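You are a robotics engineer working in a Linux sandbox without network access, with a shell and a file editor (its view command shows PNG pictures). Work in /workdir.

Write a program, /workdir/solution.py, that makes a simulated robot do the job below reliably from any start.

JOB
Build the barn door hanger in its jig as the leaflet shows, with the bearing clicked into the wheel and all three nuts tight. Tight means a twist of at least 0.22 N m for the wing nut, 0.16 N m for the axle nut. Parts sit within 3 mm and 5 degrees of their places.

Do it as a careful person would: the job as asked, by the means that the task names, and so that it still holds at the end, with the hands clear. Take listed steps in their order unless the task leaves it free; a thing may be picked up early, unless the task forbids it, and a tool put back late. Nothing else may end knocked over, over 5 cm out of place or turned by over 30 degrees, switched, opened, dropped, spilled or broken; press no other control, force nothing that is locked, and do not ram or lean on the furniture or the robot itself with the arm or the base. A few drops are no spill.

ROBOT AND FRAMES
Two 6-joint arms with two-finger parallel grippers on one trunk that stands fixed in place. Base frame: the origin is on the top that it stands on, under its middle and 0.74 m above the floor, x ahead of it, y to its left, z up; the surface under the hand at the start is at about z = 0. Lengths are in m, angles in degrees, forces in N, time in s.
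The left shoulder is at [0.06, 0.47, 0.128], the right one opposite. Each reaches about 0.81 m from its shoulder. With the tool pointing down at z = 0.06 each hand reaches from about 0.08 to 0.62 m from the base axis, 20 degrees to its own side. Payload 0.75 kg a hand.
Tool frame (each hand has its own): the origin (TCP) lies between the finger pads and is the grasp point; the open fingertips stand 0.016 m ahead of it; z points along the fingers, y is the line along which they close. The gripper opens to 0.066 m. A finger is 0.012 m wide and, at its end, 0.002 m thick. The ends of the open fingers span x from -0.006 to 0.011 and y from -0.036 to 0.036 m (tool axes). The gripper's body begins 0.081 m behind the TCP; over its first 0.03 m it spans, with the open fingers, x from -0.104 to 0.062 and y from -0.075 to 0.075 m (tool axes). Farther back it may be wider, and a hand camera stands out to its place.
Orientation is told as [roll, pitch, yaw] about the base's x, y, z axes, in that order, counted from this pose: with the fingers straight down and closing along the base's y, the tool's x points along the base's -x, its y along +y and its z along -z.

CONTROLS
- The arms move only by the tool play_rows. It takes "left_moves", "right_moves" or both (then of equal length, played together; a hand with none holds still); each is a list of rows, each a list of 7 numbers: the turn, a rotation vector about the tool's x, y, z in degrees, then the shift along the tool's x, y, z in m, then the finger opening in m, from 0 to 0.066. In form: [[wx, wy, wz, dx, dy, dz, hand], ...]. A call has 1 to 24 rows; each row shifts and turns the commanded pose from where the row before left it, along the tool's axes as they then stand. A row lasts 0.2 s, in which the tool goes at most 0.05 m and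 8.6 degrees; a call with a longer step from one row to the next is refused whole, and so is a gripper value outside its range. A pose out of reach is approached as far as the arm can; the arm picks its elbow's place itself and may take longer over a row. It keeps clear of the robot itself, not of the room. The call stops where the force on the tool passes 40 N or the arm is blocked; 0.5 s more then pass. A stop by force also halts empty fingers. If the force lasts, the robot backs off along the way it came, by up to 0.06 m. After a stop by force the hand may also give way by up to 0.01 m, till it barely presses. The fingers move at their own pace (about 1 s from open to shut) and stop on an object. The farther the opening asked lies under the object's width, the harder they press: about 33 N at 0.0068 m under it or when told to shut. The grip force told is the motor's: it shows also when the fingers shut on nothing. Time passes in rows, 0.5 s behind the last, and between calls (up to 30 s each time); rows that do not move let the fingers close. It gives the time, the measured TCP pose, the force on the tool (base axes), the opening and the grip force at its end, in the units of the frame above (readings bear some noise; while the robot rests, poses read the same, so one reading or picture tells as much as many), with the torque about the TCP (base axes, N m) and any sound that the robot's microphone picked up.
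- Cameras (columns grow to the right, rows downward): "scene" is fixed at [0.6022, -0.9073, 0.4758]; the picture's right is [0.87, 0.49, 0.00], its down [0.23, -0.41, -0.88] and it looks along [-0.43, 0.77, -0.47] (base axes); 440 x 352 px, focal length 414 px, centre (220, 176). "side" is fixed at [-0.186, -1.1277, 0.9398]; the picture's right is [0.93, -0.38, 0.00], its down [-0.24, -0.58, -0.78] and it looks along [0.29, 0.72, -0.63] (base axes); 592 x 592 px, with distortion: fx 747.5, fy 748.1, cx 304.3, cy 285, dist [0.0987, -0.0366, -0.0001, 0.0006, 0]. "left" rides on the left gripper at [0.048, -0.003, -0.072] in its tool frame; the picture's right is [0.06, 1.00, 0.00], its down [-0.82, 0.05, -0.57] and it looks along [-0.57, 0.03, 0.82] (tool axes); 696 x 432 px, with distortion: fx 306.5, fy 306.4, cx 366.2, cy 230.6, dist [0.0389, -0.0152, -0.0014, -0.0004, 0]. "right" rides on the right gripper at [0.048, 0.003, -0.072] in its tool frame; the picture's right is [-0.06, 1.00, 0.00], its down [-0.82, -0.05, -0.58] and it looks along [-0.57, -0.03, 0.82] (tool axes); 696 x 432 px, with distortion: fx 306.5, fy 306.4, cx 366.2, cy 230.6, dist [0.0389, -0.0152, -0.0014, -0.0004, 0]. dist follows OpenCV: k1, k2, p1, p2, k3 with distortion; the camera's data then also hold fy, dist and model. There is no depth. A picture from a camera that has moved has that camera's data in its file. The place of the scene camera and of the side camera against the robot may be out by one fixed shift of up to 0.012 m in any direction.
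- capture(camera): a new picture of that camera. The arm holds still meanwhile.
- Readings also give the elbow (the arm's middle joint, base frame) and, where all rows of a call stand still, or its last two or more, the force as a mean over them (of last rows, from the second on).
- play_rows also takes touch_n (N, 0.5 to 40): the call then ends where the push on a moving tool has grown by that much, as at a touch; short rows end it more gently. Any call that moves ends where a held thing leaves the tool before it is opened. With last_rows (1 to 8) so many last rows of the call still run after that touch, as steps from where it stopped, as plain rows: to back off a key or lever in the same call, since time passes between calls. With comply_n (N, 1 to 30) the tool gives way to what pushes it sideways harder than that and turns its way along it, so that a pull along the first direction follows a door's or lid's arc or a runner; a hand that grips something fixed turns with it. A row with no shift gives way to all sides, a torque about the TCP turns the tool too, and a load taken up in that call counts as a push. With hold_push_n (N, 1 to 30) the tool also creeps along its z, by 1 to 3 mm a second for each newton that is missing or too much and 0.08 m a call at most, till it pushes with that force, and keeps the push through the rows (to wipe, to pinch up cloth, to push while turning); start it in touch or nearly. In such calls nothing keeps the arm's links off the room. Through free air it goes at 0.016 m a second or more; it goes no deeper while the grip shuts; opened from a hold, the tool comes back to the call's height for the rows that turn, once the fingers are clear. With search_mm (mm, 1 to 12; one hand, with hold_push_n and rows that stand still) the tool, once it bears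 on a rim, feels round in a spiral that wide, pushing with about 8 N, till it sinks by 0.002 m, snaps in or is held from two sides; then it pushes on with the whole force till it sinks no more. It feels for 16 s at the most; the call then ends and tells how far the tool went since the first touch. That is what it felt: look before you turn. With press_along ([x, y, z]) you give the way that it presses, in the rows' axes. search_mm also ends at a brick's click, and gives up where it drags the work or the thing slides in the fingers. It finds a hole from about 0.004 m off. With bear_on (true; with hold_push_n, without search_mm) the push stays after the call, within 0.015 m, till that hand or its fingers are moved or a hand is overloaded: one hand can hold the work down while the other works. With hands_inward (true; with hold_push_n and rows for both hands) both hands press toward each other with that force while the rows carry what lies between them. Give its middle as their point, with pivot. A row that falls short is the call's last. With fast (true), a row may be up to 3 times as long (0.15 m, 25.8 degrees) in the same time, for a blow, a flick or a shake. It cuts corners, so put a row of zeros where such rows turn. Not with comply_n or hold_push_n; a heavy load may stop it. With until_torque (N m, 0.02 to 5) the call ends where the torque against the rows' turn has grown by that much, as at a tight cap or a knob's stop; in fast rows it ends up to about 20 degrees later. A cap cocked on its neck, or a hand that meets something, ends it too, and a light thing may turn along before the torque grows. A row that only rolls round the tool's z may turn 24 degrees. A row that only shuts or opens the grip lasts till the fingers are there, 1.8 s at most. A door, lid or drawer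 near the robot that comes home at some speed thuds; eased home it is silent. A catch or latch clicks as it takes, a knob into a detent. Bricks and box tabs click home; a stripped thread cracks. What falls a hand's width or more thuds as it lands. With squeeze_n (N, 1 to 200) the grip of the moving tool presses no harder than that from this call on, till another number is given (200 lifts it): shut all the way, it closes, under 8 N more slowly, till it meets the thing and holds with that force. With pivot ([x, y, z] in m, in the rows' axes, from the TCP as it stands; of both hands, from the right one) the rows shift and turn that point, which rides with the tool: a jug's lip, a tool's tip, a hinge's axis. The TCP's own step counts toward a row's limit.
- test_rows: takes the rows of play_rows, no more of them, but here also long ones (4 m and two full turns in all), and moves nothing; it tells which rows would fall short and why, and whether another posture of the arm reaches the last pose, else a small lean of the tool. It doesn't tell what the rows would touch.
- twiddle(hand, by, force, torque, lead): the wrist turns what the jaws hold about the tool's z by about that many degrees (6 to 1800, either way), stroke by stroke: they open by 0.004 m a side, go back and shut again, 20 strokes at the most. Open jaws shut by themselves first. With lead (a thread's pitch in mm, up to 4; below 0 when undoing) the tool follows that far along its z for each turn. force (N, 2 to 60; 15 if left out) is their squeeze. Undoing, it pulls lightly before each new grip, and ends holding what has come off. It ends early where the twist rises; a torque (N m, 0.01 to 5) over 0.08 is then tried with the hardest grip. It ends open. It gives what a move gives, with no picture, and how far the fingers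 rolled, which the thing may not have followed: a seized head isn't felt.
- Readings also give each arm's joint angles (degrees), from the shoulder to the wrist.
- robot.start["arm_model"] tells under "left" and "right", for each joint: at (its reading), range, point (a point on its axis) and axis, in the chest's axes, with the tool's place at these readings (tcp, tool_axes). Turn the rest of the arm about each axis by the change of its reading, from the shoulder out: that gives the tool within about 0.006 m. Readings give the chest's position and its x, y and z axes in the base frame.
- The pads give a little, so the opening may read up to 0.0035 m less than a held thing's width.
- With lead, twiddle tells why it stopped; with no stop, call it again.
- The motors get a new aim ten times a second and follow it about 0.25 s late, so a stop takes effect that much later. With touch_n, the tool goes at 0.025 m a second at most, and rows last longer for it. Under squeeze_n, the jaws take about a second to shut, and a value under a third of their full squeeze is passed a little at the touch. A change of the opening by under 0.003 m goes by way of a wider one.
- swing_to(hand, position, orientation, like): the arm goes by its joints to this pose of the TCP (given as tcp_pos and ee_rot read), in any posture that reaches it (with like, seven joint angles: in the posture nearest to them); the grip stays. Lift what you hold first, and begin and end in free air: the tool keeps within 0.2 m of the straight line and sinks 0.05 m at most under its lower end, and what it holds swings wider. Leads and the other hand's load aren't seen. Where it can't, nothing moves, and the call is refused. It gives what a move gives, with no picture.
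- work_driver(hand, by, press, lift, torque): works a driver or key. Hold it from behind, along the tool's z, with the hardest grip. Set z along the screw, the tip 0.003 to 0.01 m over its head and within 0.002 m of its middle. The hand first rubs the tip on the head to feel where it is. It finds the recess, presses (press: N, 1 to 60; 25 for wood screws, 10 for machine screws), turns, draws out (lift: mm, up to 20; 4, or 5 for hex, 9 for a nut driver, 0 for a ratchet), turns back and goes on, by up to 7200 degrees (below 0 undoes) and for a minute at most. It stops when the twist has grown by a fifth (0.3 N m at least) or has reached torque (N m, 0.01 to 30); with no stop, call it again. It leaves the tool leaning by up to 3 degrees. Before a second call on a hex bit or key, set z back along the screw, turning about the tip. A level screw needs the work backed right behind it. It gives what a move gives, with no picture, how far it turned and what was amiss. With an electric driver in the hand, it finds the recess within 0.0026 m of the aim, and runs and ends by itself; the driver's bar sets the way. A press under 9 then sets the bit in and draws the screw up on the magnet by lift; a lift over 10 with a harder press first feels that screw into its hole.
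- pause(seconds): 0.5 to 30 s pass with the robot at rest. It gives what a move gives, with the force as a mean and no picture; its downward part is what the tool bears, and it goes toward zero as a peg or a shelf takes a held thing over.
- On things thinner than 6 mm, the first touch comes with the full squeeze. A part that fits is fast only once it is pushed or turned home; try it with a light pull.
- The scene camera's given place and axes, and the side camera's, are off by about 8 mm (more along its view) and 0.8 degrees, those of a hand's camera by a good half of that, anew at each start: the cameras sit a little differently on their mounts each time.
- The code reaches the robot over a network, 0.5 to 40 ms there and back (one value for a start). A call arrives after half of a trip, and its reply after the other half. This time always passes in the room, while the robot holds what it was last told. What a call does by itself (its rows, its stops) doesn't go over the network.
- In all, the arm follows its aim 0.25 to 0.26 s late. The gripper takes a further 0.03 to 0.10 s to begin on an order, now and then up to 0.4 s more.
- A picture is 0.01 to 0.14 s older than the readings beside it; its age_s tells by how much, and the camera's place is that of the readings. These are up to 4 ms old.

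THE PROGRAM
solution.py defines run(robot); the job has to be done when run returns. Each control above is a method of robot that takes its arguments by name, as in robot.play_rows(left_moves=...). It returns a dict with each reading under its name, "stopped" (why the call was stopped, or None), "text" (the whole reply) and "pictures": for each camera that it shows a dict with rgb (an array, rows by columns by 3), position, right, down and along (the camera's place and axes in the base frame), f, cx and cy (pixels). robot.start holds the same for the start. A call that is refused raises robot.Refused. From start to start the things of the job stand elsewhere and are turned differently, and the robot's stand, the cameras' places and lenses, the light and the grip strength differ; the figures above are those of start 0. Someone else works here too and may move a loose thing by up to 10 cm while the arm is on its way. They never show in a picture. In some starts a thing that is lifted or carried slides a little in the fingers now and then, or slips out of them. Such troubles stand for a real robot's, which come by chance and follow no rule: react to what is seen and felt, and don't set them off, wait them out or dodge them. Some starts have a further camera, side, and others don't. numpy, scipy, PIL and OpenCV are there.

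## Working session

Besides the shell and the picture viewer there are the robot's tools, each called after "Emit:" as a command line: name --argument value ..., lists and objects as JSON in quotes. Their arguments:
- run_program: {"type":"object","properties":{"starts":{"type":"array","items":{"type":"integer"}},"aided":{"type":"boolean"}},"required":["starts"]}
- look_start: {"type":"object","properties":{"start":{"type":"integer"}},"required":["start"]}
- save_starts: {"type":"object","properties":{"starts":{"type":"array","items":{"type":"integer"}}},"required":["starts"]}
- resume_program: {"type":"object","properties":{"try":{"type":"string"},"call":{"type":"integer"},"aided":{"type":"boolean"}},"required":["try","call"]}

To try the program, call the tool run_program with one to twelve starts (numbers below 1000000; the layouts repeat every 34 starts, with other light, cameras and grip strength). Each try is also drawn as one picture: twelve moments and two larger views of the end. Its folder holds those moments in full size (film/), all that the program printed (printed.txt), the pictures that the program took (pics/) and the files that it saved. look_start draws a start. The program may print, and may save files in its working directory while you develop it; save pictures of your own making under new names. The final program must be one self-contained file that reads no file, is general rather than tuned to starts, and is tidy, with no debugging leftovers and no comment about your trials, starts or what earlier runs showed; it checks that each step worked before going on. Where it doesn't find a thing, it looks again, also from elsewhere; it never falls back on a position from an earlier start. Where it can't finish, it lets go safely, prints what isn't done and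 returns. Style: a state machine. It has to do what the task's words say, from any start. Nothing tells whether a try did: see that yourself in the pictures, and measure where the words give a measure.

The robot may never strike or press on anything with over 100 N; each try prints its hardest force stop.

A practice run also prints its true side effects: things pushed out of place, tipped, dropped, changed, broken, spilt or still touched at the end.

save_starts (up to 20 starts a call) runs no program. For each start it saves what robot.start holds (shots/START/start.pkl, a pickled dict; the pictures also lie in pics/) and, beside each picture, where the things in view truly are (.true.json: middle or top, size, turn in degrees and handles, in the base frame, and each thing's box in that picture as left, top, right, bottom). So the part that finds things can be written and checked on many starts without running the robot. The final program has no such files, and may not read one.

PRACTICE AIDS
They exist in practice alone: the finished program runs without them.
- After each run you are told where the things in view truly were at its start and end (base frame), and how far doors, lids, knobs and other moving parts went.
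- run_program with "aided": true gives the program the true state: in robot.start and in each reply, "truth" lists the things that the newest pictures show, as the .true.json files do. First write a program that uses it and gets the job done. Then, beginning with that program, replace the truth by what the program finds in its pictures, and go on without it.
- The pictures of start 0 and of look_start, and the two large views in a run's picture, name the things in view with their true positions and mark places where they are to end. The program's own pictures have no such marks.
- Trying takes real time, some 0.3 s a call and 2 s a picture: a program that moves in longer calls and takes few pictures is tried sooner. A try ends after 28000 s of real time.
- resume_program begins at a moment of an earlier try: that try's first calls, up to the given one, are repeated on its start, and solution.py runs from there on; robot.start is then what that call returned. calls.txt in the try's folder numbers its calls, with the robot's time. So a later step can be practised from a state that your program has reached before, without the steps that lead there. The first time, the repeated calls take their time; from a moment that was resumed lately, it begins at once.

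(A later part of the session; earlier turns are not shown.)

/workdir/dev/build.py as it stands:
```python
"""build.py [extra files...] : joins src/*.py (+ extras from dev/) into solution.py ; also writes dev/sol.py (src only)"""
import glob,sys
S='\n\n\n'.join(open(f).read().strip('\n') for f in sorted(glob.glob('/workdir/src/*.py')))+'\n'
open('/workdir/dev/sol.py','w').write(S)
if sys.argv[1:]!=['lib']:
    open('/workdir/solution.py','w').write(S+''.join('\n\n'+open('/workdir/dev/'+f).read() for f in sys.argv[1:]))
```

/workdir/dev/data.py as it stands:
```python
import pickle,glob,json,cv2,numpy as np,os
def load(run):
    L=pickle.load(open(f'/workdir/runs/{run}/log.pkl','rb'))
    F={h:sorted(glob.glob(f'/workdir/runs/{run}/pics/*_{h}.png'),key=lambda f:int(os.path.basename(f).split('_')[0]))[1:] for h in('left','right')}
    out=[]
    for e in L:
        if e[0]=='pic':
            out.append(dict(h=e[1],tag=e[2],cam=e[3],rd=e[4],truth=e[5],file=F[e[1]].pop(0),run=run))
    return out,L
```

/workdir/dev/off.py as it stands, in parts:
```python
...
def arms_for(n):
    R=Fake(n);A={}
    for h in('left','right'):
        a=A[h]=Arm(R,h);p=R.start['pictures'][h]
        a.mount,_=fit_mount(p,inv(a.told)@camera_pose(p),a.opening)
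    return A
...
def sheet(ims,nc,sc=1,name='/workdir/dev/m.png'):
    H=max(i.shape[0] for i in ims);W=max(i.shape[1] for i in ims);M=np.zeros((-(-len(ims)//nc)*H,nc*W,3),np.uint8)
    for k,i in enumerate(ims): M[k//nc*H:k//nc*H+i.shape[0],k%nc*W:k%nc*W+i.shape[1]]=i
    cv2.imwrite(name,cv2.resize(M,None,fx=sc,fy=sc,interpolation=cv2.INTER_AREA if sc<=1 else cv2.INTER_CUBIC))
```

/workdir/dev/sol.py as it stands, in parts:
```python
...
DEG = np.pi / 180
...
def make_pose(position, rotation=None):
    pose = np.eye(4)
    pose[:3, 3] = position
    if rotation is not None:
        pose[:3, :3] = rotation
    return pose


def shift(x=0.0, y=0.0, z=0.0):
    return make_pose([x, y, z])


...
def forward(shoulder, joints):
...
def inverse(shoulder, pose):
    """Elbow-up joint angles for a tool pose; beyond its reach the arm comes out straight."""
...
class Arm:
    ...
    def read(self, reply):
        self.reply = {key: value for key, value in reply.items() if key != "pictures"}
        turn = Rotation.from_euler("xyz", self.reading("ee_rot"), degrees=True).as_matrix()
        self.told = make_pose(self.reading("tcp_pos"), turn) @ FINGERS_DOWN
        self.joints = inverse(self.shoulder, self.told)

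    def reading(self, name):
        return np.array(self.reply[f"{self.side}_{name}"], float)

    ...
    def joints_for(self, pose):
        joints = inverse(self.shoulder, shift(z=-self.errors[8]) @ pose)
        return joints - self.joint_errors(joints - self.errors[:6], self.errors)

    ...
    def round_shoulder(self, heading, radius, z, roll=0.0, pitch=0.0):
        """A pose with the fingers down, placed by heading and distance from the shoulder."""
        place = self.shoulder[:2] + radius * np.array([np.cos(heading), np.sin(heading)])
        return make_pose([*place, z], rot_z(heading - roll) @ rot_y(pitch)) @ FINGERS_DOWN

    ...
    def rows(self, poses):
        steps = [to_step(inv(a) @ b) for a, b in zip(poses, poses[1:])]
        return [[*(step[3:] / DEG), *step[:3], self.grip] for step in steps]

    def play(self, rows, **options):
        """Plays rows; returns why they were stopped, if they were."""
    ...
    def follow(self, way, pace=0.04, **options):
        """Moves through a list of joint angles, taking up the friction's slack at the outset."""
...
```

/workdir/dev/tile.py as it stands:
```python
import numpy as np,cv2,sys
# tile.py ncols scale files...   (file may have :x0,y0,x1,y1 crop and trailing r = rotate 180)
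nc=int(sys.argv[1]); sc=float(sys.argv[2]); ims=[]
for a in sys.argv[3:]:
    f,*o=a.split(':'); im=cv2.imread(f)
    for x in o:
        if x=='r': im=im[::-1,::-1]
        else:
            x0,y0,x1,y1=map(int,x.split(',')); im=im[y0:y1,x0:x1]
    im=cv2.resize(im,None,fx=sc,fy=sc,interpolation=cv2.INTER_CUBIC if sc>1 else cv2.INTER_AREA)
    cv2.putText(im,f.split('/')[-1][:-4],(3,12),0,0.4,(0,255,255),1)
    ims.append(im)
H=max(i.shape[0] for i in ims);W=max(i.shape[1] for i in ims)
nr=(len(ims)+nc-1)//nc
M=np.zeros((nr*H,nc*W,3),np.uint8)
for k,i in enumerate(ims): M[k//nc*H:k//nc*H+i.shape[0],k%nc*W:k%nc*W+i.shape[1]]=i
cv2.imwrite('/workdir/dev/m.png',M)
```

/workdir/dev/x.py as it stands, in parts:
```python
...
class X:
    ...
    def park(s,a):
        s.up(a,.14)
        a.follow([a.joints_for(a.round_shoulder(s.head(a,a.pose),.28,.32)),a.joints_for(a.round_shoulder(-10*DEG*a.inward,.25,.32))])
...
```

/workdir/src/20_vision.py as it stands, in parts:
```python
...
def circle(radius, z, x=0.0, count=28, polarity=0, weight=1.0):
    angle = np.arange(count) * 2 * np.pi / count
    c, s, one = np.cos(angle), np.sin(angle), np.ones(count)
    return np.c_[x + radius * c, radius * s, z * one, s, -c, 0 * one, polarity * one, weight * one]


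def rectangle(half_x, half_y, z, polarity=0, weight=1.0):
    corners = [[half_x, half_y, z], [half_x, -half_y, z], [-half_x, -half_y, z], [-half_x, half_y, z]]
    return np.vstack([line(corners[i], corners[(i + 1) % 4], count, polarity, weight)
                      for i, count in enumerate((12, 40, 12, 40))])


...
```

```bash
cd /workdir && cut -c1-210 runs/011_start0/log.txt | sed 's/np.float64//g' | head -120
```

```text
1 5s l park 20 | 304.6 515.5 314.9 | -1.2 0.4 9.7 |F 8 1 7 |T 0.06 |g 65.9 0  
2 6s r go<calib 6 | 218.3 -153.5 201.0 | -0.4 -0.1 -2.8 |F 1 1 4 |T 0.17 |g 65.9 0  
3 7s r look<calib 1 | 218.3 -153.6 200.9 | -0.4 -0.1 -2.8 |F -0 1 5 |T 0.14 |g 65.9 0  
4 # cal 0.8155619596541787 [0.02] [ 0.   -0.28 -0.28  2.22 -1.06 -0.   -0.03 -0.04  0.  ]
5 12s r go<calib 22 | 180.7 -143.4 188.6 | 1.3 3.3 136.8 |F 1 1 2 |T -0.10 |g 65.9 0  
6 13s r look<calib 1 | 180.6 -143.4 188.5 | 1.3 3.3 136.8 |F 1 2 2 |T -0.11 |g 65.9 0  
7 # cal 0.8783783783783784 [1.23 1.12] [ 0.    0.26 -0.97  2.15 -0.58 -7.24  0.01 -0.13  0.08]
8 16s r go<calib 13 | 217.1 -195.7 116.5 | -1.9 1.3 55.8 |F 4 8 1 |T 0.14 |g 65.9 0  
9 17s r look<calib 1 | 217.1 -195.8 116.5 | -1.9 1.3 55.8 |F 5 10 1 |T 0.14 |g 65.9 0  
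10 # cal 0.9255813953488372 [1.33 2.71 1.59] [ 0.    0.55 -1.41  2.44 -0.79 -4.13  0.13 -0.09 -0.06]
11 20s r go<calib 14 | 219.5 -225.1 108.9 | -1.2 -2.4 -30.8 |F 3 6 1 |T 0.14 |g 65.9 0  
12 21s r look<calib 1 | 219.4 -225.2 108.9 | -1.2 -2.4 -30.8 |F 4 7 0 |T 0.11 |g 65.9 0  
13 # cal 0.8450704225352113 [1.3  3.65 1.47 0.82] [ 0.    0.32 -1.13  2.35 -1.03 -2.2   0.12 -0.05 -0.1 ]
13 # CHECKPOINT cal
14 22s r move<up<go 1 | 218.8 -227.1 114.5 | -1.4 -2.4 -31.0 |F -1 -0 -6 |T 0.02 |g 65.9 0  
15 27s r go<pick 20 | 217.9 -358.8 59.6 | 0.2 1.4 88.6 |F 0 2 4 |T -0.05 |g 65.9 0  
16 27s r look<pick 1 | 217.7 -358.7 59.0 | 0.3 1.3 88.6 |F -0 2 5 |T -0.07 |g 65.9 0  
17 # hover spacer 0.05 [-12.25  12.83   0.05  -0.     0.    -0.  ]
18 28s r move<settle<pick 2 | 220.7 -346.3 28.4 | 0.0 2.6 89.7 |F 2 0 4 |T 0.06 |g 33.9 0  
19 29s r move<settle<pick 1 | 221.5 -345.8 27.0 | -0.1 2.5 89.6 |F 1 -1 4 |T 0.07 |g 33.9 0  
20 30s r look<pick 1 | 221.4 -345.8 27.0 | -0.1 2.5 89.6 |F 3 0 1 |T 0.06 |g 33.9 0  
21 # low 0.11666666666666667 [ 2.21 -3.22 -0.14  0.   -0.   -0.  ]
22 30s r move<settle<pick 1 | 219.4 -348.2 25.7 | 0.2 2.5 89.2 |F 5 6 -2 |T -0.08 |g 33.9 0  
23 31s r move<settle<pick 1 | 220.1 -349.7 25.2 | 0.0 2.4 89.3 |F 6 6 -2 |T 0.05 |g 33.9 0  
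24 32s r move<settle<pick 1 | 220.2 -349.7 17.2 | 0.0 2.4 89.3 |F 2 -0 4 |T 0.07 |g 33.9 0  
25 33s r move<settle<pick 1 | 218.8 -348.9 15.5 | 0.5 2.5 89.1 |F -5 -4 -1 |T -0.06 |g 33.9 0  
26 33s r move<settle<pick 1 | 220.3 -349.3 15.8 | 0.4 2.6 89.6 |F -2 -0 -7 |T -0.20 |g 33.9 0  
27 34s r move<settle<pick 1 | 220.5 -348.9 16.8 | 0.3 2.4 89.5 |F -0 1 -7 |T -0.03 |g 33.9 0  
28 35s r move<settle<pick 1 | 219.8 -348.4 17.0 | 0.5 2.4 89.4 |F -3 -1 -6 |T -0.06 |g 33.9 0  
28 # settled True [-0.59 -0.08 -0.69 -0.17 -0.04  0.09]
29 36s r set_grip<pick 2 | 219.3 -347.7 17.4 | 0.8 2.3 89.4 |F -4 -0 -4 |T -0.08 |g 0.0 26 {'squeeze_n': 200} 
29 # opening 0.0
30 37s r move<pick 2 | 219.8 -348.3 54.1 | 0.7 2.6 89.3 |F -1 0 -5 |T 0.11 |g 0.0 26  
31 38s r look<pick 1 | 219.9 -348.3 54.5 | 0.7 2.6 89.3 |F -1 -1 -6 |T 0.07 |g 0.0 26  
32 # held 0.041666666666666664 [ 3.61  0.   19.69] [ 7.61 -1.95 23.66] [ 4.42 -0.49 -3.98  0.15 -0.18  0.  ]
32 # TRUE spacer [0.243, -0.304, 0.005] [0.0, 0.01] yaw -59.0 tilt 0
32 # CHECKPOINT picked
33 39s r move<up<go 3 | 220.7 -349.1 116.0 | 0.7 2.9 88.7 |F -2 -0 -6 |T -0.03 |g 0.0 26  
34 41s r go<aim 6 | 214.8 -185.5 100.2 | -3.0 1.0 61.7 |F 3 1 3 |T 0.11 |g 0.0 26  
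35 41s r look<sight<aim 1 | 214.9 -186.1 99.1 | -3.0 1.0 61.7 |F 2 2 3 |T 0.04 |g 0.0 26  
36 # held 0.11363636363636363 [ 3.85  0.   -8.33 -6.4  -0.18  0.  ]
36 # jig 0.8709677419354839 124 [ 0.41  0.85 -1.37  0.28 -0.56 -0.08]
36 # stud 0.78125 [ 0.01 -0.02  0.   -0.    0.   -0.  ]
37 42s r move<settle<aim 1 | 201.1 -198.5 96.2 | -6.6 -2.0 62.0 |F 3 8 -0 |T 0.08 |g 0.0 26  
38 43s r move<settle<aim 1 | 200.1 -200.8 97.7 | -7.3 -2.5 61.9 |F 4 8 2 |T 0.07 |g 0.0 26  
39 44s r move<settle<aim 1 | 199.4 -200.9 97.2 | -7.3 -2.7 61.9 |F 4 7 0 |T 0.10 |g 0.0 26  
40 44s r move<settle<aim 1 | 200.2 -200.7 97.3 | -7.6 -3.0 61.8 |F 4 6 0 |T 0.03 |g 0.0 26  
41 45s r move<settle<aim 1 | 200.2 -200.1 97.3 | -7.6 -3.2 61.8 |F 3 7 1 |T 0.10 |g 0.0 26  
42 46s r move<settle<aim 1 | 198.1 -200.9 96.2 | -6.9 -2.3 61.8 |F -4 -7 -3 |T -0.06 |g 0.0 26  
43 46s r move<settle<aim 1 | 200.0 -199.6 97.1 | -7.0 -2.3 62.2 |F -4 -6 -2 |T -0.12 |g 0.0 26  
44 47s r move<settle<aim 1 | 200.9 -199.9 96.6 | -7.1 -2.2 62.2 |F -3 -7 -2 |T 0.08 |g 0.0 26  
44 # settled False [-0.53 -0.54  0.51 -0.04  0.04 -0.29]
45 48s r look<sight<aim 1 | 201.0 -199.8 96.7 | -7.1 -2.2 62.2 |F -3 -7 -1 |T 0.07 |g 0.0 26  
46 # held 0.15 [ 4.69  0.72 -4.9   0.82 -2.67  0.  ]
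46 # jig 0.9222222222222223 90 [ 0.12 -0.05 -1.12 -0.06 -0.53 -0.11]
46 # stud1-2 [-0.56  0.23  0.18] part-stud [ 2.04 -4.29 -2.22]
46 # CHECKPOINT aimed
47 49s r move<lower 2 | 201.7 -199.5 94.5 | -7.3 -2.2 61.9 |F 1 2 4 |T 0.03 |g 0.0 26  
47 # down [ 2.77 -4.08 -4.44] 4.1
48 50s r move<lower 2 | 200.7 -199.6 90.3 | -7.0 -2.2 62.2 |F -1 2 4 |T -0.05 |g 0.0 26  
48 # down [ 1.79 -4.04 -8.68] 4.1
49 51s r move<lower 2 | 201.1 -199.7 88.1 | -7.0 -2.2 62.4 |F -1 2 4 |T -0.13 |g 0.0 26  
49 # down [  2.31  -4.12 -10.9 ] 4.2
50 52s r move<lower 10 | 201.7 -199.9 79.1 | -7.2 -2.3 62.3 |F -1 1 -1 |T -0.04 |g 0.0 26 {'touch_n': 6} {'stopped': "stopped in row 5 (right hand): the force on the tool changed by as much as was asked; the co
50 # down stopped in row 5 (right hand): the force on the tool changed by as much as was asked; the commanded pose now lies on the row's line, as far along as the tool got [  3.15  -4.34 -19.99] 44.689437901684
51 53s r set_grip<leave 2 | 200.6 -202.6 79.2 | -7.2 -1.5 62.1 |F -0 -2 -1 |T 0.00 |g 28.1 0 {'squeeze_n': 200} 
52 54s r move<up<leave 1 | 199.7 -203.6 96.4 | -7.2 -1.2 62.0 |F 0 -1 -5 |T 0.00 |g 28.1 0  
53 55s r move<leave 1 | 208.2 -185.5 97.5 | -7.1 -1.3 62.0 |F -4 -8 -3 |T -0.08 |g 65.9 0  
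54 56s r look<leave 1 | 208.2 -185.4 97.6 | -7.1 -1.3 62.0 |F -4 -7 -2 |T -0.05 |g 65.9 0  
55 # TRUE spacer [0.243, -0.304, 0.005] [0.0, 0.01] yaw -59.0 tilt 0
55 # TRUE hanger strap [0.195, -0.099, 0.039] [0.012, 0.065] yaw -90.0 tilt 0
55 # CHECKPOINT placed
56 57s r move<up<go 1 | 208.5 -186.0 116.2 | -7.3 -1.0 61.9 |F -0 -1 -6 |T -0.08 |g 65.9 0  
57 59s r go<pick 7 | 62.5 -296.3 56.3 | -2.9 0.4 89.3 |F -0 3 4 |T -0.02 |g 65.9 0  
58 59s r look<pick 1 | 62.5 -296.3 55.6 | -2.9 0.3 89.3 |F 0 2 4 |T -0.07 |g 65.9 0  
59 # hover roller wheel 0.5740740740740741 [-2.82 -4.99  0.38  0.13  0.15  0.  ]
60 60s r move<settle<pick 1 | 59.8 -295.3 35.0 | -2.0 1.6 89.4 |F -0 1 4 |T -0.02 |g 65.9 0  
61 61s r look<pick 1 | 59.8 -295.3 34.5 | -2.0 1.6 89.3 |F -1 2 4 |T -0.02 |g 65.9 0  
62 # low 0.5648148148148148 [-0.39  0.14 -0.31 -0.04  0.05 -0.  ]
63 62s r move<settle<pick 1 | 59.0 -296.8 30.3 | -1.7 2.0 89.4 |F -3 1 5 |T -0.04 |g 65.9 0  
64 62s r move<settle<pick 1 | 61.2 -295.8 30.7 | -1.7 1.5 89.3 |F -1 0 -5 |T -0.14 |g 65.9 0  
65 63s r move<settle<pick 1 | 61.3 -296.2 17.2 | -1.8 1.6 89.6 |F 1 1 4 |T 0.03 |g 65.9 0  
66 64s r move<settle<pick 1 | 59.5 -296.2 14.2 | -1.8 1.8 89.5 |F 2 1 5 |T 0.11 |g 65.9 0  
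67 65s r move<settle<pick 1 | 59.7 -297.6 14.4 | -1.8 2.2 89.2 |F -2 -1 -6 |T -0.19 |g 65.9 0  
68 65s r move<settle<pick 1 | 60.3 -295.1 16.0 | -1.7 1.5 89.7 |F -2 1 -4 |T -0.14 |g 65.9 0  
69 66s r move<settle<pick 1 | 60.9 -296.0 16.1 | -1.7 1.6 89.7 |F -3 0 -6 |T -0.13 |g 65.9 0  
70 67s r move<settle<pick 1 | 60.8 -295.3 16.2 | -1.7 1.5 89.7 |F 1 -2 -0 |T 0.14 |g 65.9 0  
71 68s r move<settle<pick 1 | 60.3 -297.0 15.2 | -1.8 1.8 89.3 |F 3 3 2 |T 0.11 |g 65.9 0  
72 68s r move<settle<pick 1 | 60.0 -297.3 15.2 | -1.8 1.9 89.2 |F -1 -1 2 |T -0.05 |g 65.9 0  
72 # settled False [1.12 0.44 0.11 0.04 0.17 0.25]
73 69s r set_grip<pick 2 | 60.6 -297.3 15.2 | -2.0 1.9 89.4 |F 1 2 4 |T -0.01 |g 59.7 33 {'squeeze_n': 200} 
73 # opening 0.0597
74 70s r move<pick 2 | 60.6 -299.0 52.4 | -2.2 2.4 89.4 |F 0 -1 -8 |T -0.04 |g 59.7 33  
75 71s r look<pick 1 | 60.8 -298.8 53.1 | -2.3 2.4 89.5 |F 1 -1 -9 |T 0.10 |g 59.7 33  
76 # held 0.44565217391304346 [ 1.83  0.   17.9 ] [ 1.91 -0.07 18.03] [-0.07  0.09 -0.13  0.01 -0.03 -0.  ]
76 # TRUE roller wheel [0.051, -0.295, 0.046] [0.038, 0.055] yaw -180.0 tilt 1
76 # CHECKPOINT picked
77 72s r move<up<go 3 | 61.5 -297.8 114.0 | -2.5 2.3 89.0 |F -1 -1 -8 |T -0.13 |g 59.7 33  
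78 74s r go<aim 6 | 219.3 -172.8 94.5 | -1.3 1.3 61.0 |F 0 -0 1 |T -0.09 |g 59.7 33  
79 74s r look<sight<aim 1 | 219.1 -172.6 93.4 | -1.3 1.3 61.0 |F -0 2 1 |T -0.11 |g 59.7 33  
80 # held 0.6304347826086957 [-0.04  0.11  0.27  0.72  0.12 -0.  ]
80 # jig 0.7482517482517482 143 [ 0.25  1.01 -0.52 -0.22 -0.24 -0.15]
80 # stud 0.46875 [-0.04  0.05  0.   -0.    0.    0.  ]
81 76s r move<settle<aim 2 | 203.3 -208.7 82.7 | -1.6 1.4 61.9 |F 3 10 -3 |T -0.15 |g 59.7 33  
82 76s r move<settle<aim 1 | 203.1 -211.3 82.6 | -1.9 0.9 62.0 |F 4 6 -4 |T 0.08 |g 59.7 33  
83 77s r move<settle<aim 1 | 201.2 -210.1 82.6 | -1.4 0.8 62.1 |F 3 7 -2 |T -0.03 |g 59.7 33  
84 78s r move<settle<aim 1 | 201.9 -210.5 82.6 | -1.7 0.8 62.2 |F 2 2 -2 |T 0.04 |g 59.7 33  
85 78s r move<settle<aim 1 | 201.9 -210.5 82.6 | -1.7 0.8 62.2 |F 2 4 -2 |T -0.05 |g 59.7 33  
86 79s r move<settle<aim 1 | 203.5 -208.9 82.3 | -1.9 0.1 62.3 |F 6 8 -2 |T 0.07 |g 59.7 33  
87 80s r move<settle<aim 1 | 201.8 -212.5 82.0 | -2.0 1.5 61.7 |F -4 -9 -4 |T 0.13 |g 59.7 33  
88 81s r move<settle<aim 1 | 201.9 -209.3 81.8 | -1.7 1.1 61.5 |F -3 -7 -4 |T 0.01 |g 59.7 33  
88 # settled False [-0.62  0.77  0.86 -0.12 -0.03  0.3 ]
89 81s r look<sight<aim 1 | 202.0 -209.1 81.9 | -1.6 1.1 61.5 |F -3 -6 -3 |T 0.01 |g 59.7 33  
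90 # held 0.6304347826086957 [0.   0.01 0.05 0.1  0.02 0.  ]
90 # jig 0.7579617834394905 157 [-0.01  0.08  0.76  0.34  0.09 -0.01]
90 # stud1-2 [-1.3  -0.17  0.65] part-stud [-0.36  1.15  2.32]
90 # CHECKPOINT aimed
91 82s r move<lower 2 | 202.2 -208.7 80.1 | -1.6 1.0 61.8 |F 1 2 3 |T -0.05 |g 59.7 33  
91 # down [-0.09  1.58  0.51] 3.4
92 84s r move<lower 3 | 202.8 -207.6 79.6 | -1.6 0.6 61.5 |F 0 0 11 |T 0.15 |g 59.7 33  
```

```bash
cd /workdir && grep '#' runs/011_start0/log.txt | cut -c1-170 | sed 's/np.float64//g' | tail -26; cat > dev/t_st.py <<'E'
from off import *
L=pickle.load(open('/workdir/runs/009_start1/log.pkl','rb'));A=arms_for(1)
on=0
for e in L:
    if e[0]=='mark': on=(e[1],e[2])==('right','stair0.30');q0=None;continue
    if on:
        a=A[e[1]];a.read(e[4]);qc=inverse(a.shoulder,make_pose(e[2],e[3]))
        if q0 is None:q0=qc
        print('%.2f'%((qc-q0)[0]/DEG),(a.joints-q0)/DEG*[1,1,-1,1,1,1],a.reading('joint angles'))
E
python3 dev/t_st.py
```

```text
94 # down stopped in row 3 (right hand): the force on the tool changed by as much as was asked; the commanded pose now lies on the row's line, as far along as the tool go
99 # TRUE roller wheel [0.197, -0.202, 0.067] [0.039, 0.096] yaw 158.0 tilt 39
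99 # TRUE hanger strap [0.195, -0.1, 0.039] [0.012, 0.065] yaw -90.0 tilt 0
99 # CHECKPOINT placed
103 # hover ball bearing 0.7571428571428571 [ 5.9  11.23  0.64  0.09  0.02  0.  ]
107 # low 0.6285714285714286 [-0.71 -0.36 -0.35  0.05  0.06  0.  ]
115 # settled True [-0.26 -0.07 -0.13  0.06 -0.08 -0.02]
116 # opening 0.0289
119 # held 0.48695652173913045 [ 3.29  0.   20.13] [ 3.6  -0.9  19.59] [ 0.93  0.2   0.54  1.62 -4.58 -0.  ]
119 # TRUE ball bearing [0.288, -0.439, 0.041] [0.036, 0.045] yaw -31.0 tilt 0
119 # CHECKPOINT picked
123 # held 0.6052631578947368 [-0.44 -0.39  0.65 -0.89  4.09 -0.  ]
123 # jig 0.3333333333333333 129 [ 1.17  0.28 -3.22 -1.96  4.87 -1.07]
123 # stud 0.09375 [-0.13 -0.63 -0.    0.   -0.   -0.  ]
131 # settled False [ 0.99  0.61  0.7  -0.02  0.24  0.14]
133 # held 0.25663716814159293 [-2.08  1.03  3.94  3.23 -0.25  0.  ]
133 # jig 0.4144144144144144 111 [ 8.88 -5.27 22.2   4.79  0.4   0.02]
133 # stud1-2 [-10.81  -3.43  33.7 ] part-stud [-0.83  1.58  6.57]
133 # CHECKPOINT aimed
134 # down [-0.02  2.9   5.92] 7.5
135 # down [-1.14  4.24  3.11] 9.5
136 # down [-2.03  2.24 -1.89] 12.1
137 # down stopped in row 4 (right hand): the force on the tool changed by as much as was asked; the commanded pose now lies on the row's line, as far along as the tool g
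142 # TRUE ball bearing [0.195, -0.207, 0.032] [0.027, 0.036] yaw -43.0 tilt 0
142 # TRUE hanger strap [0.195, -0.1, 0.039] [0.012, 0.065] yaw -90.0 tilt 0
142 # CHECKPOINT placed
0.00 [-0.04 -0.94 -0.1  -0.04 -0.11 -0.09] [ 55.1  -6.2   0.  121.5   0.1  63.9   0. ]
0.15 [-0.03 -0.89 -0.07 -0.04 -0.02 -0.08] [ 55.1  -6.1   0.  121.5   0.1  63.9   0. ]
0.30 [-0.02 -0.59 -0.    0.18  0.34 -0.07] [ 55.1  -5.9   0.  121.5   0.4  64.3   0. ]
0.45 [ 0.12 -0.52 -0.03  0.18  0.54 -0.03] [ 55.3  -5.8   0.  121.5   0.4  64.5   0.1]
0.60 [ 0.3  -0.51  0.04  0.18  0.6   0.16] [ 55.4  -5.8   0.  121.5   0.4  64.5   0.3]
0.75 [ 0.6  -0.46  0.02  0.3   0.72  0.9 ] [ 55.7  -5.8   0.  121.5   0.4  64.7   1. ]
0.90 [ 0.57 -0.47 -0.02  0.52  0.59  0.88] [ 55.7  -5.7   0.  121.5   0.7  64.6   1. ]
1.05 [ 0.64 -0.18  0.15  0.76  1.16  0.86] [ 55.8  -5.4   0.  121.3   0.9  65.2   1. ]
1.20 [ 0.99 -0.08  0.32  0.77  1.33  1.1 ] [ 56.1  -5.3   0.  121.1   0.9  65.3   1.2]
1.35 [1.01 0.15 0.45 1.1  1.32 1.08] [ 56.2  -5.1   0.  121.1   1.2  65.3   1.2]
1.20 [1.02 0.3  0.54 1.1  1.37 1.1 ] [ 56.2  -5.    0.  121.    1.2  65.3   1.2]
1.05 [1.03 0.3  0.57 1.1  1.39 1.11] [ 56.2  -5.    0.  121.    1.2  65.3   1.2]
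0.90 [1.05 0.24 0.49 0.87 0.78 1.01] [ 56.2  -5.    0.  121.    1.   64.8   1.1]
0.75 [0.82 0.24 0.51 0.87 0.8  0.99] [ 56.   -5.    0.  121.    1.   64.8   1.1]
0.60 [0.62 0.21 0.48 0.86 0.8  0.79] [ 55.8  -5.    0.  121.    1.   64.8   0.9]
0.45 [0.6  0.16 0.51 0.3  0.8  0.7 ] [ 55.8  -5.1   0.  121.    0.4  64.8   0.8]
0.30 [0.43 0.07 0.45 0.3  0.63 0.43] [ 55.6  -5.2   0.  121.    0.4  64.6   0.6]
0.15 [0.21 0.05 0.45 0.3  0.65 0.22] [ 55.4  -5.2   0.  121.    0.4  64.7   0.4]
-0.00 [ 0.13 -0.25  0.21  0.07  0.2   0.23] [ 55.3  -5.5   0.  121.3   0.2  64.1   0.3]
-0.15 [-0.21 -0.32 -0.06  0.07 -0.09 -0.01] [ 54.9  -5.5   0.  121.5   0.2  63.9   0. ]
-0.30 [-0.25 -0.3   0.03 -0.15  0.17 -0.35] [ 54.9  -5.6   0.  121.5   0.1  64.1  -0.3]
-0.45 [-0.35 -0.8  -0.51 -0.26 -0.46 -0.3 ] [ 54.8  -6.    0.  121.9  -0.1  63.5  -0.3]
-0.60 [-0.6  -0.82 -0.55 -0.26 -0.49 -0.56] [ 54.5  -6.1   0.  122.   -0.1  63.5  -0.5]
-0.75 [-0.72 -1.   -0.54 -0.81 -0.5  -0.73] [ 54.4  -6.3   0.  122.   -0.6  63.5  -0.6]
-0.90 [-0.8  -1.1  -0.66 -0.8  -0.51 -0.91] [ 54.3  -6.4   0.  122.1  -0.6  63.5  -0.8]
-1.05 [-1.   -1.17 -0.73 -0.8  -0.52 -1.1 ] [ 54.1  -6.4   0.  122.2  -0.6  63.5  -1. ]
-0.90 [-1.01 -1.19 -0.74 -0.8  -0.5  -1.12] [ 54.1  -6.4   0.  122.2  -0.6  63.5  -1. ]
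-0.75 [-0.99 -1.21 -0.75 -0.8  -0.5  -1.1 ] [ 54.1  -6.4   0.  122.2  -0.6  63.5  -1. ]
-0.60 [-0.92 -1.2  -0.76 -0.8  -0.53 -1.13] [ 54.2  -6.4   0.  122.2  -0.6  63.5  -1. ]
-0.45 [-0.88 -1.16 -0.72 -0.47 -0.41 -1.04] [ 54.2  -6.4   0.  122.2  -0.3  63.6  -1. ]
-0.30 [-0.79 -1.15 -0.7  -0.37  0.09 -0.9 ] [ 54.4  -6.4   0.  122.2  -0.3  64.   -0.7]
-0.15 [-0.35 -1.21 -0.73 -0.37  0.03 -0.56] [ 54.8  -6.4   0.  122.2  -0.3  64.   -0.4]
-0.00 [-0.23 -1.17 -0.71 -0.15  0.02 -0.33] [ 54.9  -6.4   0.  122.2   0.1  64.   -0.3]
0.15 [-0.27 -1.05 -0.65 -0.04  0.14 -0.22] [ 54.9  -6.3   0.  122.1   0.1  64.1  -0.1]
0.30 [-0.05 -0.82 -0.32 -0.04  0.55 -0.1 ] [ 55.1  -6.1   0.  121.8   0.1  64.5   0. ]
0.45 [ 0.31 -0.6  -0.27  0.19  0.48  0.26] [ 55.4  -5.9   0.  121.8   0.4  64.5   0.3]
0.60 [ 0.26 -0.58 -0.23  0.3   0.5   0.17] [ 55.4  -5.9   0.  121.8   0.4  64.5   0.3]
0.75 [ 0.55 -0.43 -0.02  0.41  0.95  0.42] [ 55.7  -5.7   0.  121.5   0.5  64.9   0.6]
0.90 [ 0.62 -0.4   0.06  0.53  0.9   0.73] [ 55.7  -5.7   0.  121.4   0.7  64.9   0.8]
1.05 [ 0.64 -0.37  0.09  0.64  0.89  0.8 ] [ 55.8  -5.7   0.  121.4   0.7  64.9   1. ]
1.05 [ 0.73 -0.34  0.12  0.64  0.9   0.89] [ 55.9  -5.7   0.  121.4   0.7  64.9   1. ]
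1.05 [ 0.74 -0.33  0.14  0.64  0.9   0.9 ] [ 55.9  -5.7   0.  121.4   0.7  64.9   1. ]
-0.75 [-0.75 -1.05 -0.81 -0.7  -0.62 -0.7 ] [ 54.4  -6.3   0.  122.3  -0.6  63.3  -0.5]
-0.75 [-0.7  -1.17 -0.93 -0.81 -0.81 -0.7 ] [ 54.4  -6.5   0.  122.4  -0.6  63.1  -0.6]
1.05 [ 0.84 -0.03  0.42  0.53  1.29  0.66] [ 56.   -5.3   0.  121.1   0.7  65.2   0.7]
1.05 [ 0.81 -0.06  0.38  0.87  1.28  0.68] [ 56.   -5.3   0.  121.1   1.   65.3   0.8]
-0.15 [-0.06 -0.55 -0.15 -0.04 -0.05 -0.21] [ 55.1  -5.8   0.  121.6   0.1  64.   -0.1]
1.05 [ 0.94 -0.28  0.23  0.42  1.25  0.9 ] [ 56.1  -5.6   0.  121.3   0.6  65.2   1. ]
```

```bash
cd /workdir && ls runs/011_start0/ov | tr '\n' ' '; cd runs/011_start0/ov; python3 /workdir/dev/tile.py 3 0.8 0007.jpg:350,100,1050,600 0059.jpg:350,100,1050,600 0076.jpg:350,100,1050,600 0080.jpg:350,100,1050,600 0090.jpg:350,100,1050,600 $(ls | tail -6 | sed 's/$/:350,100,1050,600/' | sed -n '3,6p')
```

```text
0004.jpg 0007.jpg 0010.jpg 0013.jpg 0017.jpg 0021.jpg 0032.jpg 0036.jpg 0046.jpg 0055.jpg 0059.jpg 0062.jpg 0076.jpg 0080.jpg 0090.jpg 0099.jpg 0103.jpg 0107.jpg 0119.jpg 0123.jpg 0133.jpg 0142.jpg 
```

View /workdir/dev/m.png

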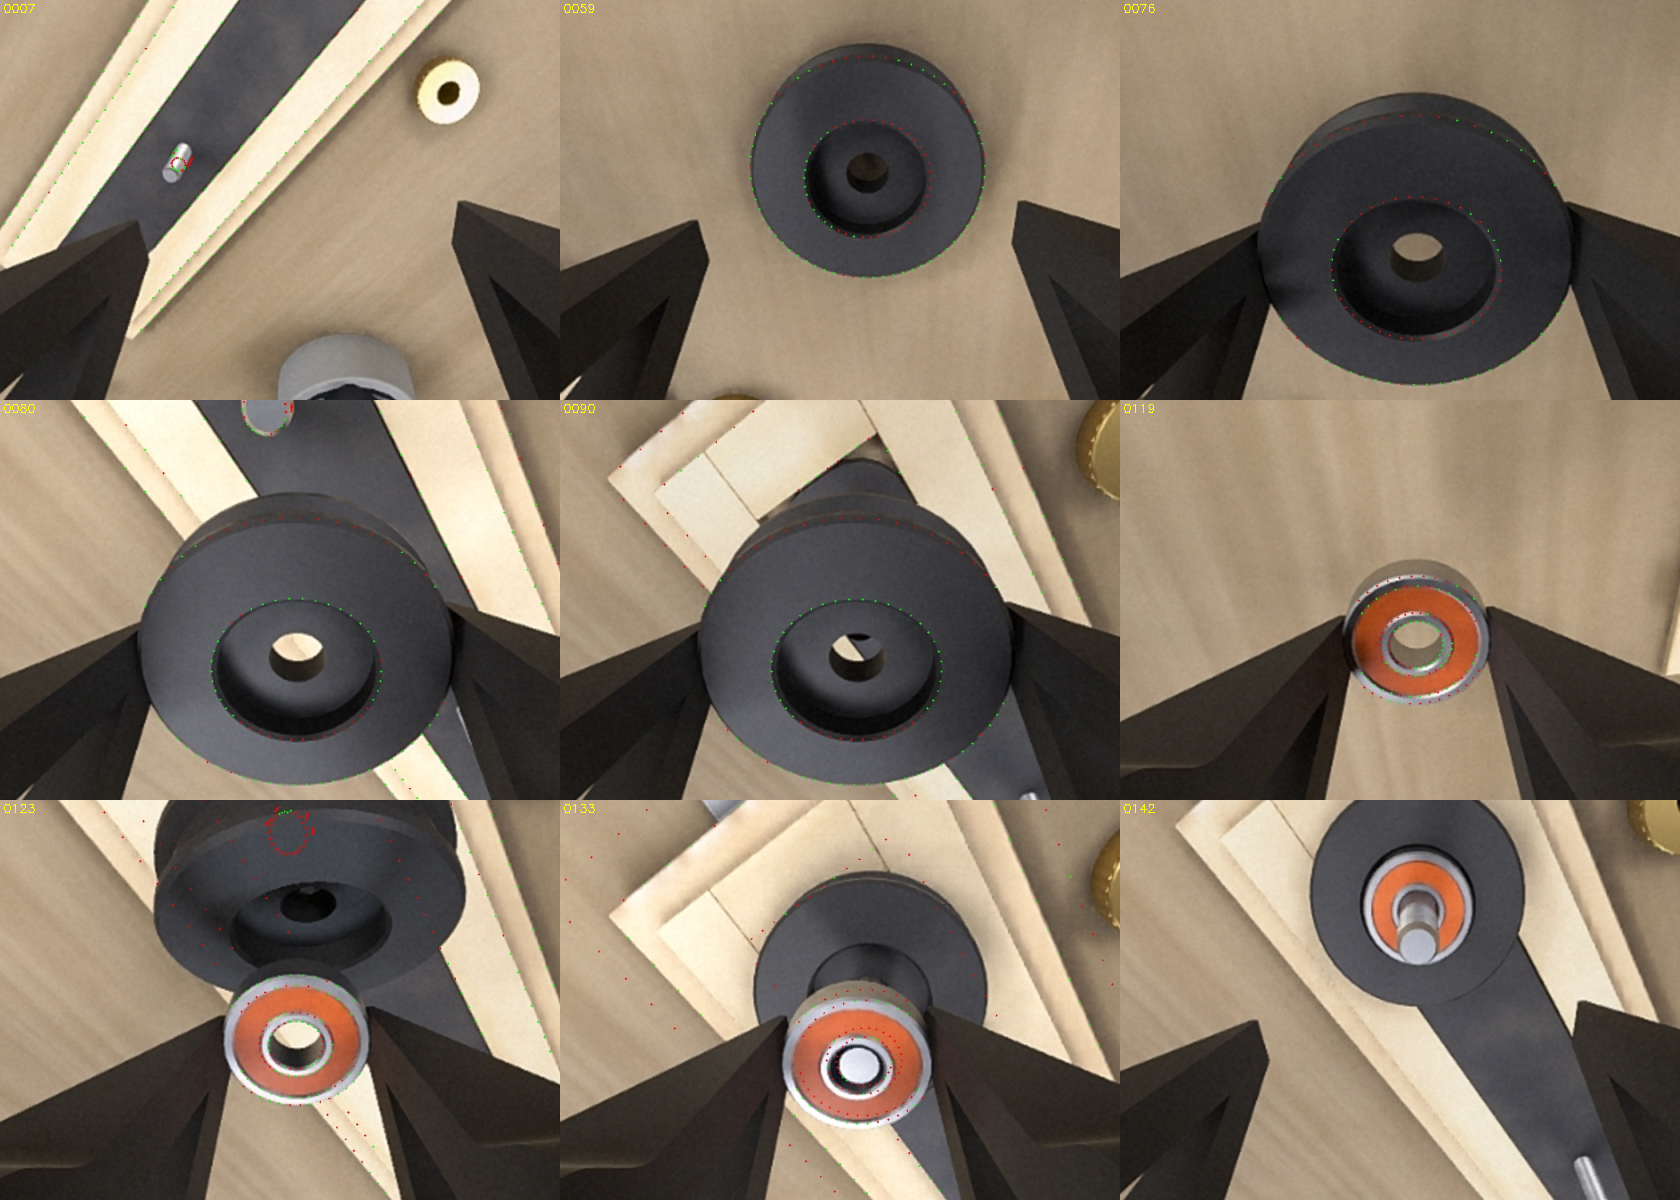

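```bash
cd /workdir && cat > dev/e2.py <<'E'
def main(robot):
    s=X(robot);a=s.R;s.park(s.L);a.follow([a.joints_for(a.round_shoulder(60*DEG,.3,.1))])
    C=[a.told];D={}
    def to(tag,T):
        a.play(a.rows([C[0],T]));C[0]=T
        D.setdefault(tag,[]).append((T,a.told,a.reading('contact_force'),a.reading('wrist_torque')))
    for j in(3,4,0):
        for d in [1]*22+[-1]*22:
            q=inverse(a.shoulder,C[0]);q[j]+=d*.06*DEG;to(f'j{j}',forward(a.shoulder,q))
    for k in range(30): to('z',shift(z=-.0006)@C[0])
    for d in [1]*22+[-1]*22: to('x',C[0]@shift(d*.0003))
    for k in range(10): to('0',C[0])
    pickle.dump(D,open('D.pkl','wb'))
E
python3 dev/build.py h.py x.py e2.py
```

```text
(no output)
```

Emit:
run_program --starts '[0]' --aided true

```text
start 0: the program ran to its end; ended at 162 s after 218 calls; force stops 0; side effects: none; picture: runs/012_start0/film.png
truly, at the start (base frame, m): door stile middle [0.427, 0.069, 0.01], turned 115.0 degrees; spacer middle [0.222, -0.354, 0.005], turned -58.0 degrees; roller wheel middle [0.051, -0.293, 0.008], turned -180.0 degrees; washer middle [0.195, -0.425, 0.015], turned -90.0 degrees; wing nut middle [0.184, 0.324, 0.01], turned 31.0 degrees; wing nut middle [0.139, 0.135, 0.01], turned -94.0 degrees; ball bearing middle [0.291, -0.438, 0.005], turned -31.0 degrees; axle nut middle [0.115, -0.185, 0.007], turned -89.0 degrees; hanger strap middle [0.195, -0.099, 0.039], turned -90.0 degrees; leaflet middle [0.52, -0.419, 0.133], turned -96.0 degrees
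truly, at the end (base frame, m): door stile middle [0.427, 0.069, 0.01], turned 115.0 degrees; spacer middle [0.222, -0.354, 0.005], turned -58.0 degrees; roller wheel middle [0.051, -0.293, 0.008], turned -180.0 degrees; washer middle [0.195, -0.425, 0.015], turned -90.0 degrees; wing nut middle [0.184, 0.324, 0.01], turned 31.0 degrees; wing nut middle [0.139, 0.135, 0.01], turned -94.0 degrees; ball bearing middle [0.291, -0.438, 0.005], turned -31.0 degrees; axle nut middle [0.115, -0.185, 0.007], turned -89.0 degrees; hanger strap middle [0.195, -0.099, 0.039], turned -90.0 degrees; leaflet middle [0.52, -0.419, 0.133], turned -96.0 degrees
```

```bash
cd /workdir && cat >> dev/off.py <<'E'
def plot(series,title='',W=420,H=260):
    im=np.full((H,W,3),255,np.uint8);S=[np.asarray(y,float) for y in series];lo=min(y.min() for y in S);hi=max(y.max() for y in S)+1e-9
    cols=[(0,0,0),(0,0,255),(0,160,0),(255,0,0),(200,0,200),(0,160,200),(150,150,0)]
    for y,c in zip(S,cols):
        P=np.int32(np.c_[np.linspace(10,W-10,len(y)),H-10-(y-lo)/(hi-lo)*(H-30)]);cv2.polylines(im,[P],False,c,1,cv2.LINE_AA)
        for p in P: cv2.circle(im,tuple(int(x) for x in p),2,c,-1)
    cv2.putText(im,f'{title} [{lo:.2f},{hi:.2f}]',(3,13),0,.45,(0,0,0),1);cv2.rectangle(im,(0,0),(W-1,H-1),(200,200,200));return im
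E
cat > dev/t_st.py <<'E'
from off import *
D=pickle.load(open(sorted(glob.glob('/workdir/runs/*/D.pkl'))[-1],'rb'));sh=arms_for(0)['right'].shoulder;ims=[]
for k,L in D.items():
    qc=np.array([inverse(sh,l[0]) for l in L])/DEG;q=np.array([inverse(sh,l[1]) for l in L])/DEG
    if k[0]=='j': j=int(k[1]);ims.append(plot([qc[:,j]-qc[0,j]]+list((q-q[0]).T),k+' cmd,q1 red,q2 grn,q3 blu,q4 mag,q5 ochre'))
    else: ims.append(plot([0*q[:,0]]+list((q-q[0]).T),k))
    R=L[0][1][:3,:3];e=np.array([R.T@(l[1][:3,3]-l[0][:3,3]) for l in L])*1e3;ims.append(plot([0*e[:,0]]+list(e.T),k+' pos-cmd tool xyz mm'))
sheet(ims,4)
E
python3 dev/t_st.py
```

```text
(no output)
```

View /workdir/dev/m.png

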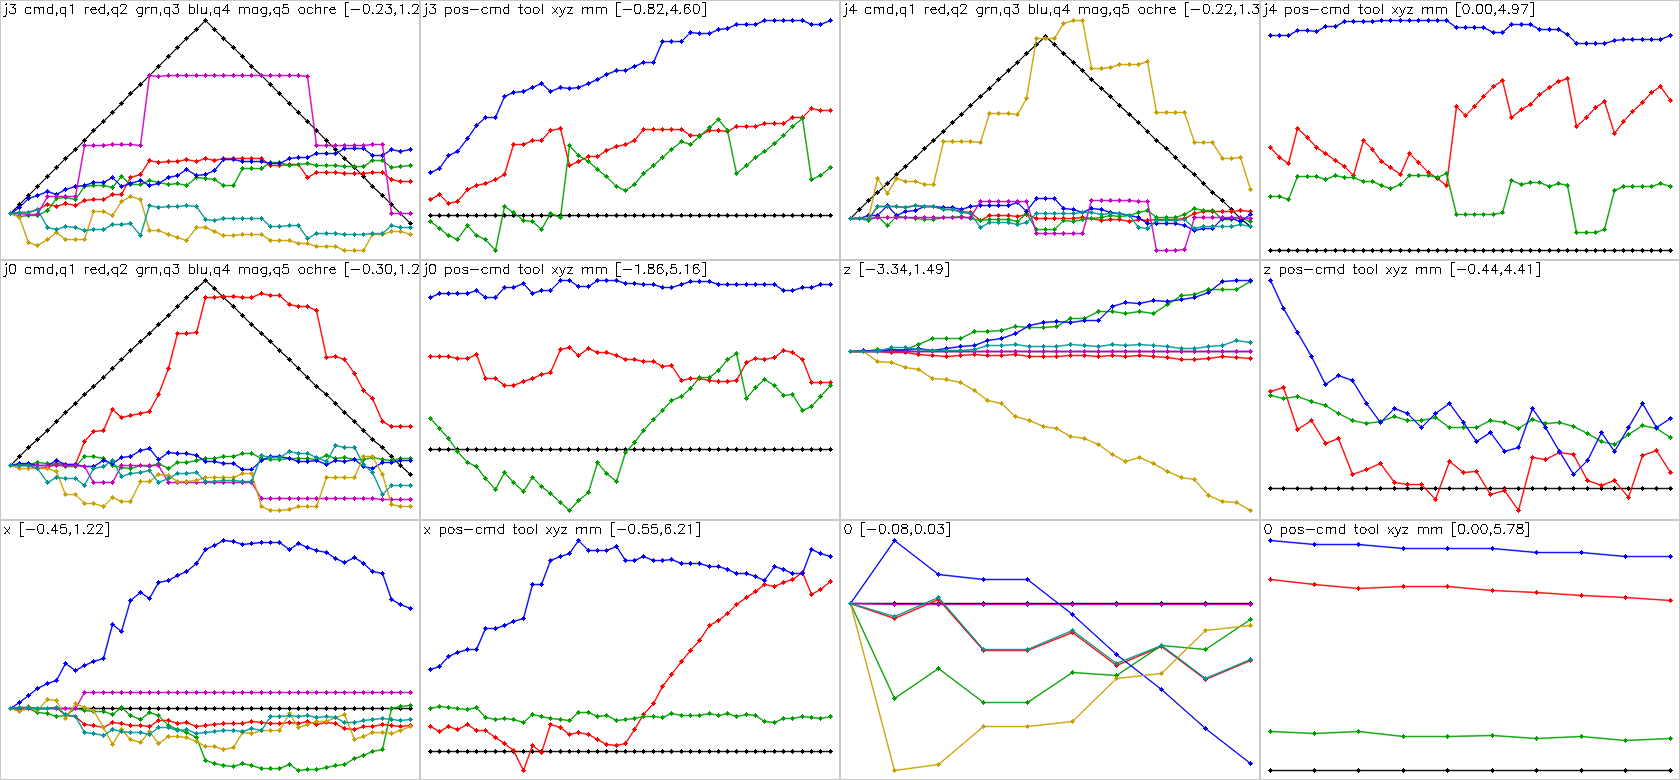

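```bash
cd /workdir && grep ' to ' runs/012_start0/log.txt | awk -F'|' '{printf "%s|%s\n",$2,$3}' > /tmp/a; paste <(sed -n 1,44p /tmp/a) <(sed -n 45,88p /tmp/a) <(sed -n 133,162p /tmp/a;sed -n 207,216p /tmp/a) | head -36
```

```text
 211.3 -210.7 99.7 | -0.4 0.2 59.9 	 209.3 -212.0 96.1 | -0.4 0.8 60.2 	 208.8 -211.3 95.7 | -0.6 0.7 60.8 
 211.2 -210.8 99.6 | -0.4 0.2 59.9 	 209.3 -212.0 96.1 | -0.4 0.8 60.2 	 208.8 -211.4 95.7 | -0.6 0.7 60.8 
 211.3 -210.6 99.3 | -0.4 0.1 59.9 	 209.3 -212.1 96.1 | -0.4 0.8 60.2 	 209.2 -210.6 95.6 | -0.6 0.5 60.8 
 211.2 -210.6 99.2 | -0.4 0.1 59.9 	 208.4 -212.7 96.0 | -0.4 1.1 60.2 	 209.2 -210.8 95.5 | -0.6 0.5 60.7 
 210.6 -210.6 98.9 | -0.3 0.2 60.0 	 208.4 -212.7 96.0 | -0.4 1.0 60.2 	 209.5 -210.4 95.5 | -0.6 0.4 60.7 
 210.6 -210.7 98.6 | -0.3 0.3 60.0 	 208.4 -212.7 96.0 | -0.4 1.1 60.2 	 209.6 -210.6 94.7 | -0.6 0.5 60.7 
 210.5 -210.7 98.4 | -0.3 0.3 60.0 	 208.4 -212.8 95.9 | -0.4 1.1 60.2 	 210.1 -210.0 94.2 | -0.6 0.4 60.7 
 210.5 -210.8 98.4 | -0.3 0.3 60.0 	 208.3 -212.8 95.9 | -0.4 1.1 60.2 	 210.1 -210.1 94.1 | -0.6 0.4 60.7 
 209.4 -210.3 97.9 | 0.0 0.4 59.9 	 208.3 -212.9 95.8 | -0.4 1.1 60.2 	 210.0 -210.2 93.9 | -0.6 0.4 60.7 
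 209.0 -210.9 97.8 | 0.0 0.6 59.9 	 208.3 -212.9 95.8 | -0.4 1.1 60.2 	 210.1 -209.8 93.0 | -0.6 0.4 60.7 
 209.0 -210.9 97.8 | 0.0 0.6 59.9 	 207.9 -213.8 95.8 | -0.4 1.4 60.2 	 210.2 -209.8 92.5 | -0.6 0.3 60.6 
 208.8 -210.9 97.7 | 0.0 0.6 59.9 	 207.9 -213.8 95.8 | -0.4 1.4 60.2 	 210.2 -209.8 92.2 | -0.6 0.3 60.6 
 208.8 -210.9 97.6 | 0.0 0.7 59.9 	 208.0 -213.8 95.8 | -0.4 1.4 60.2 	 210.3 -209.5 91.3 | -0.6 0.2 60.6 
 208.2 -210.8 97.8 | 0.0 0.7 60.0 	 208.0 -213.9 95.8 | -0.4 1.4 60.2 	 210.1 -210.3 90.5 | -0.6 0.3 60.6 
 208.1 -210.8 97.7 | 0.0 0.7 60.1 	 207.9 -213.9 95.8 | -0.3 1.4 60.2 	 210.2 -210.1 90.3 | -0.6 0.2 60.6 
 206.9 -209.1 97.7 | 0.4 0.5 59.8 	 207.4 -214.4 95.8 | -0.3 1.6 60.2 	 210.2 -210.1 90.1 | -0.6 0.2 60.6 
 206.9 -209.2 97.7 | 0.4 0.5 59.8 	 207.4 -214.4 95.8 | -0.3 1.6 60.2 	 210.3 -209.6 89.3 | -0.6 0.2 60.6 
 206.8 -209.3 97.6 | 0.4 0.5 59.8 	 207.4 -214.4 95.8 | -0.3 1.6 60.2 	 210.3 -209.7 89.1 | -0.6 0.2 60.6 
 206.8 -209.3 97.5 | 0.4 0.5 59.8 	 207.4 -214.5 95.8 | -0.3 1.6 60.2 	 210.6 -209.4 88.4 | -0.6 0.2 60.6 
 206.7 -209.4 97.4 | 0.4 0.5 59.8 	 207.3 -214.5 95.8 | -0.3 1.7 60.2 	 209.9 -210.3 87.0 | -0.6 0.3 60.6 
 206.7 -209.5 97.3 | 0.4 0.6 59.8 	 207.1 -216.6 96.0 | -0.5 2.1 60.2 	 210.0 -210.3 86.8 | -0.6 0.2 60.6 
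 206.6 -209.5 97.3 | 0.4 0.6 59.9 	 207.1 -216.6 96.0 | -0.5 2.1 60.2 	 209.9 -210.4 86.7 | -0.6 0.3 60.6 
 206.6 -209.6 97.2 | 0.4 0.6 59.9 	 207.1 -216.6 96.0 | -0.5 2.1 60.2 	 210.0 -210.4 86.6 | -0.6 0.2 60.6 
 206.4 -209.8 97.1 | 0.4 0.6 59.9 	 207.1 -216.6 96.0 | -0.5 2.2 60.2 	 210.4 -210.0 85.7 | -0.6 0.2 60.6 
 206.4 -209.8 97.1 | 0.4 0.6 59.9 	 207.1 -216.6 96.1 | -0.5 2.2 60.2 	 210.6 -210.0 84.5 | -0.6 0.3 60.6 
 206.4 -209.8 96.6 | 0.4 0.7 59.9 	 207.1 -216.5 96.1 | -0.5 2.2 60.2 	 210.6 -210.1 84.3 | -0.6 0.3 60.6 
 206.4 -209.8 96.6 | 0.4 0.7 59.9 	 207.0 -215.3 95.9 | -0.3 1.9 60.1 	 210.6 -209.7 83.2 | -0.6 0.2 60.6 
 206.4 -209.8 96.6 | 0.4 0.7 59.9 	 207.1 -215.3 95.9 | -0.3 1.9 60.1 	 210.0 -210.4 82.1 | -0.6 0.3 60.6 
 206.7 -209.8 96.4 | 0.4 0.7 59.9 	 207.1 -215.2 95.9 | -0.3 1.9 60.1 	 210.0 -210.5 82.0 | -0.6 0.3 60.5 
 206.7 -209.8 96.4 | 0.4 0.7 59.9 	 207.1 -215.2 96.0 | -0.3 1.9 60.1 	 210.4 -210.2 81.2 | -0.6 0.3 60.5 
 206.6 -209.9 96.4 | 0.4 0.7 59.9 	 207.2 -215.2 96.0 | -0.3 1.9 60.1 	 208.3 -214.2 77.0 | -0.5 1.0 60.4 
 206.6 -209.9 96.3 | 0.4 0.7 59.9 	 207.2 -215.1 96.0 | -0.3 1.9 60.2 	 208.4 -214.1 77.1 | -0.5 0.9 60.4 
 207.0 -210.1 96.3 | 0.4 0.7 59.9 	 207.3 -215.0 96.1 | -0.3 1.9 60.2 	 208.4 -214.0 77.1 | -0.5 0.9 60.4 
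 208.0 -210.8 96.2 | 0.0 0.7 60.1 	 208.8 -214.4 96.3 | -0.6 1.5 60.3 	 208.5 -214.1 77.2 | -0.5 0.9 60.4 
 208.0 -210.8 96.2 | 0.0 0.7 60.1 	 208.8 -214.4 96.3 | -0.6 1.5 60.3 	 208.5 -214.1 77.2 | -0.5 0.9 60.4 
 208.0 -210.8 96.2 | 0.0 0.7 60.1 	 208.8 -214.4 96.3 | -0.6 1.5 60.3 	 208.5 -214.0 77.2 | -0.5 0.9 60.4 
```

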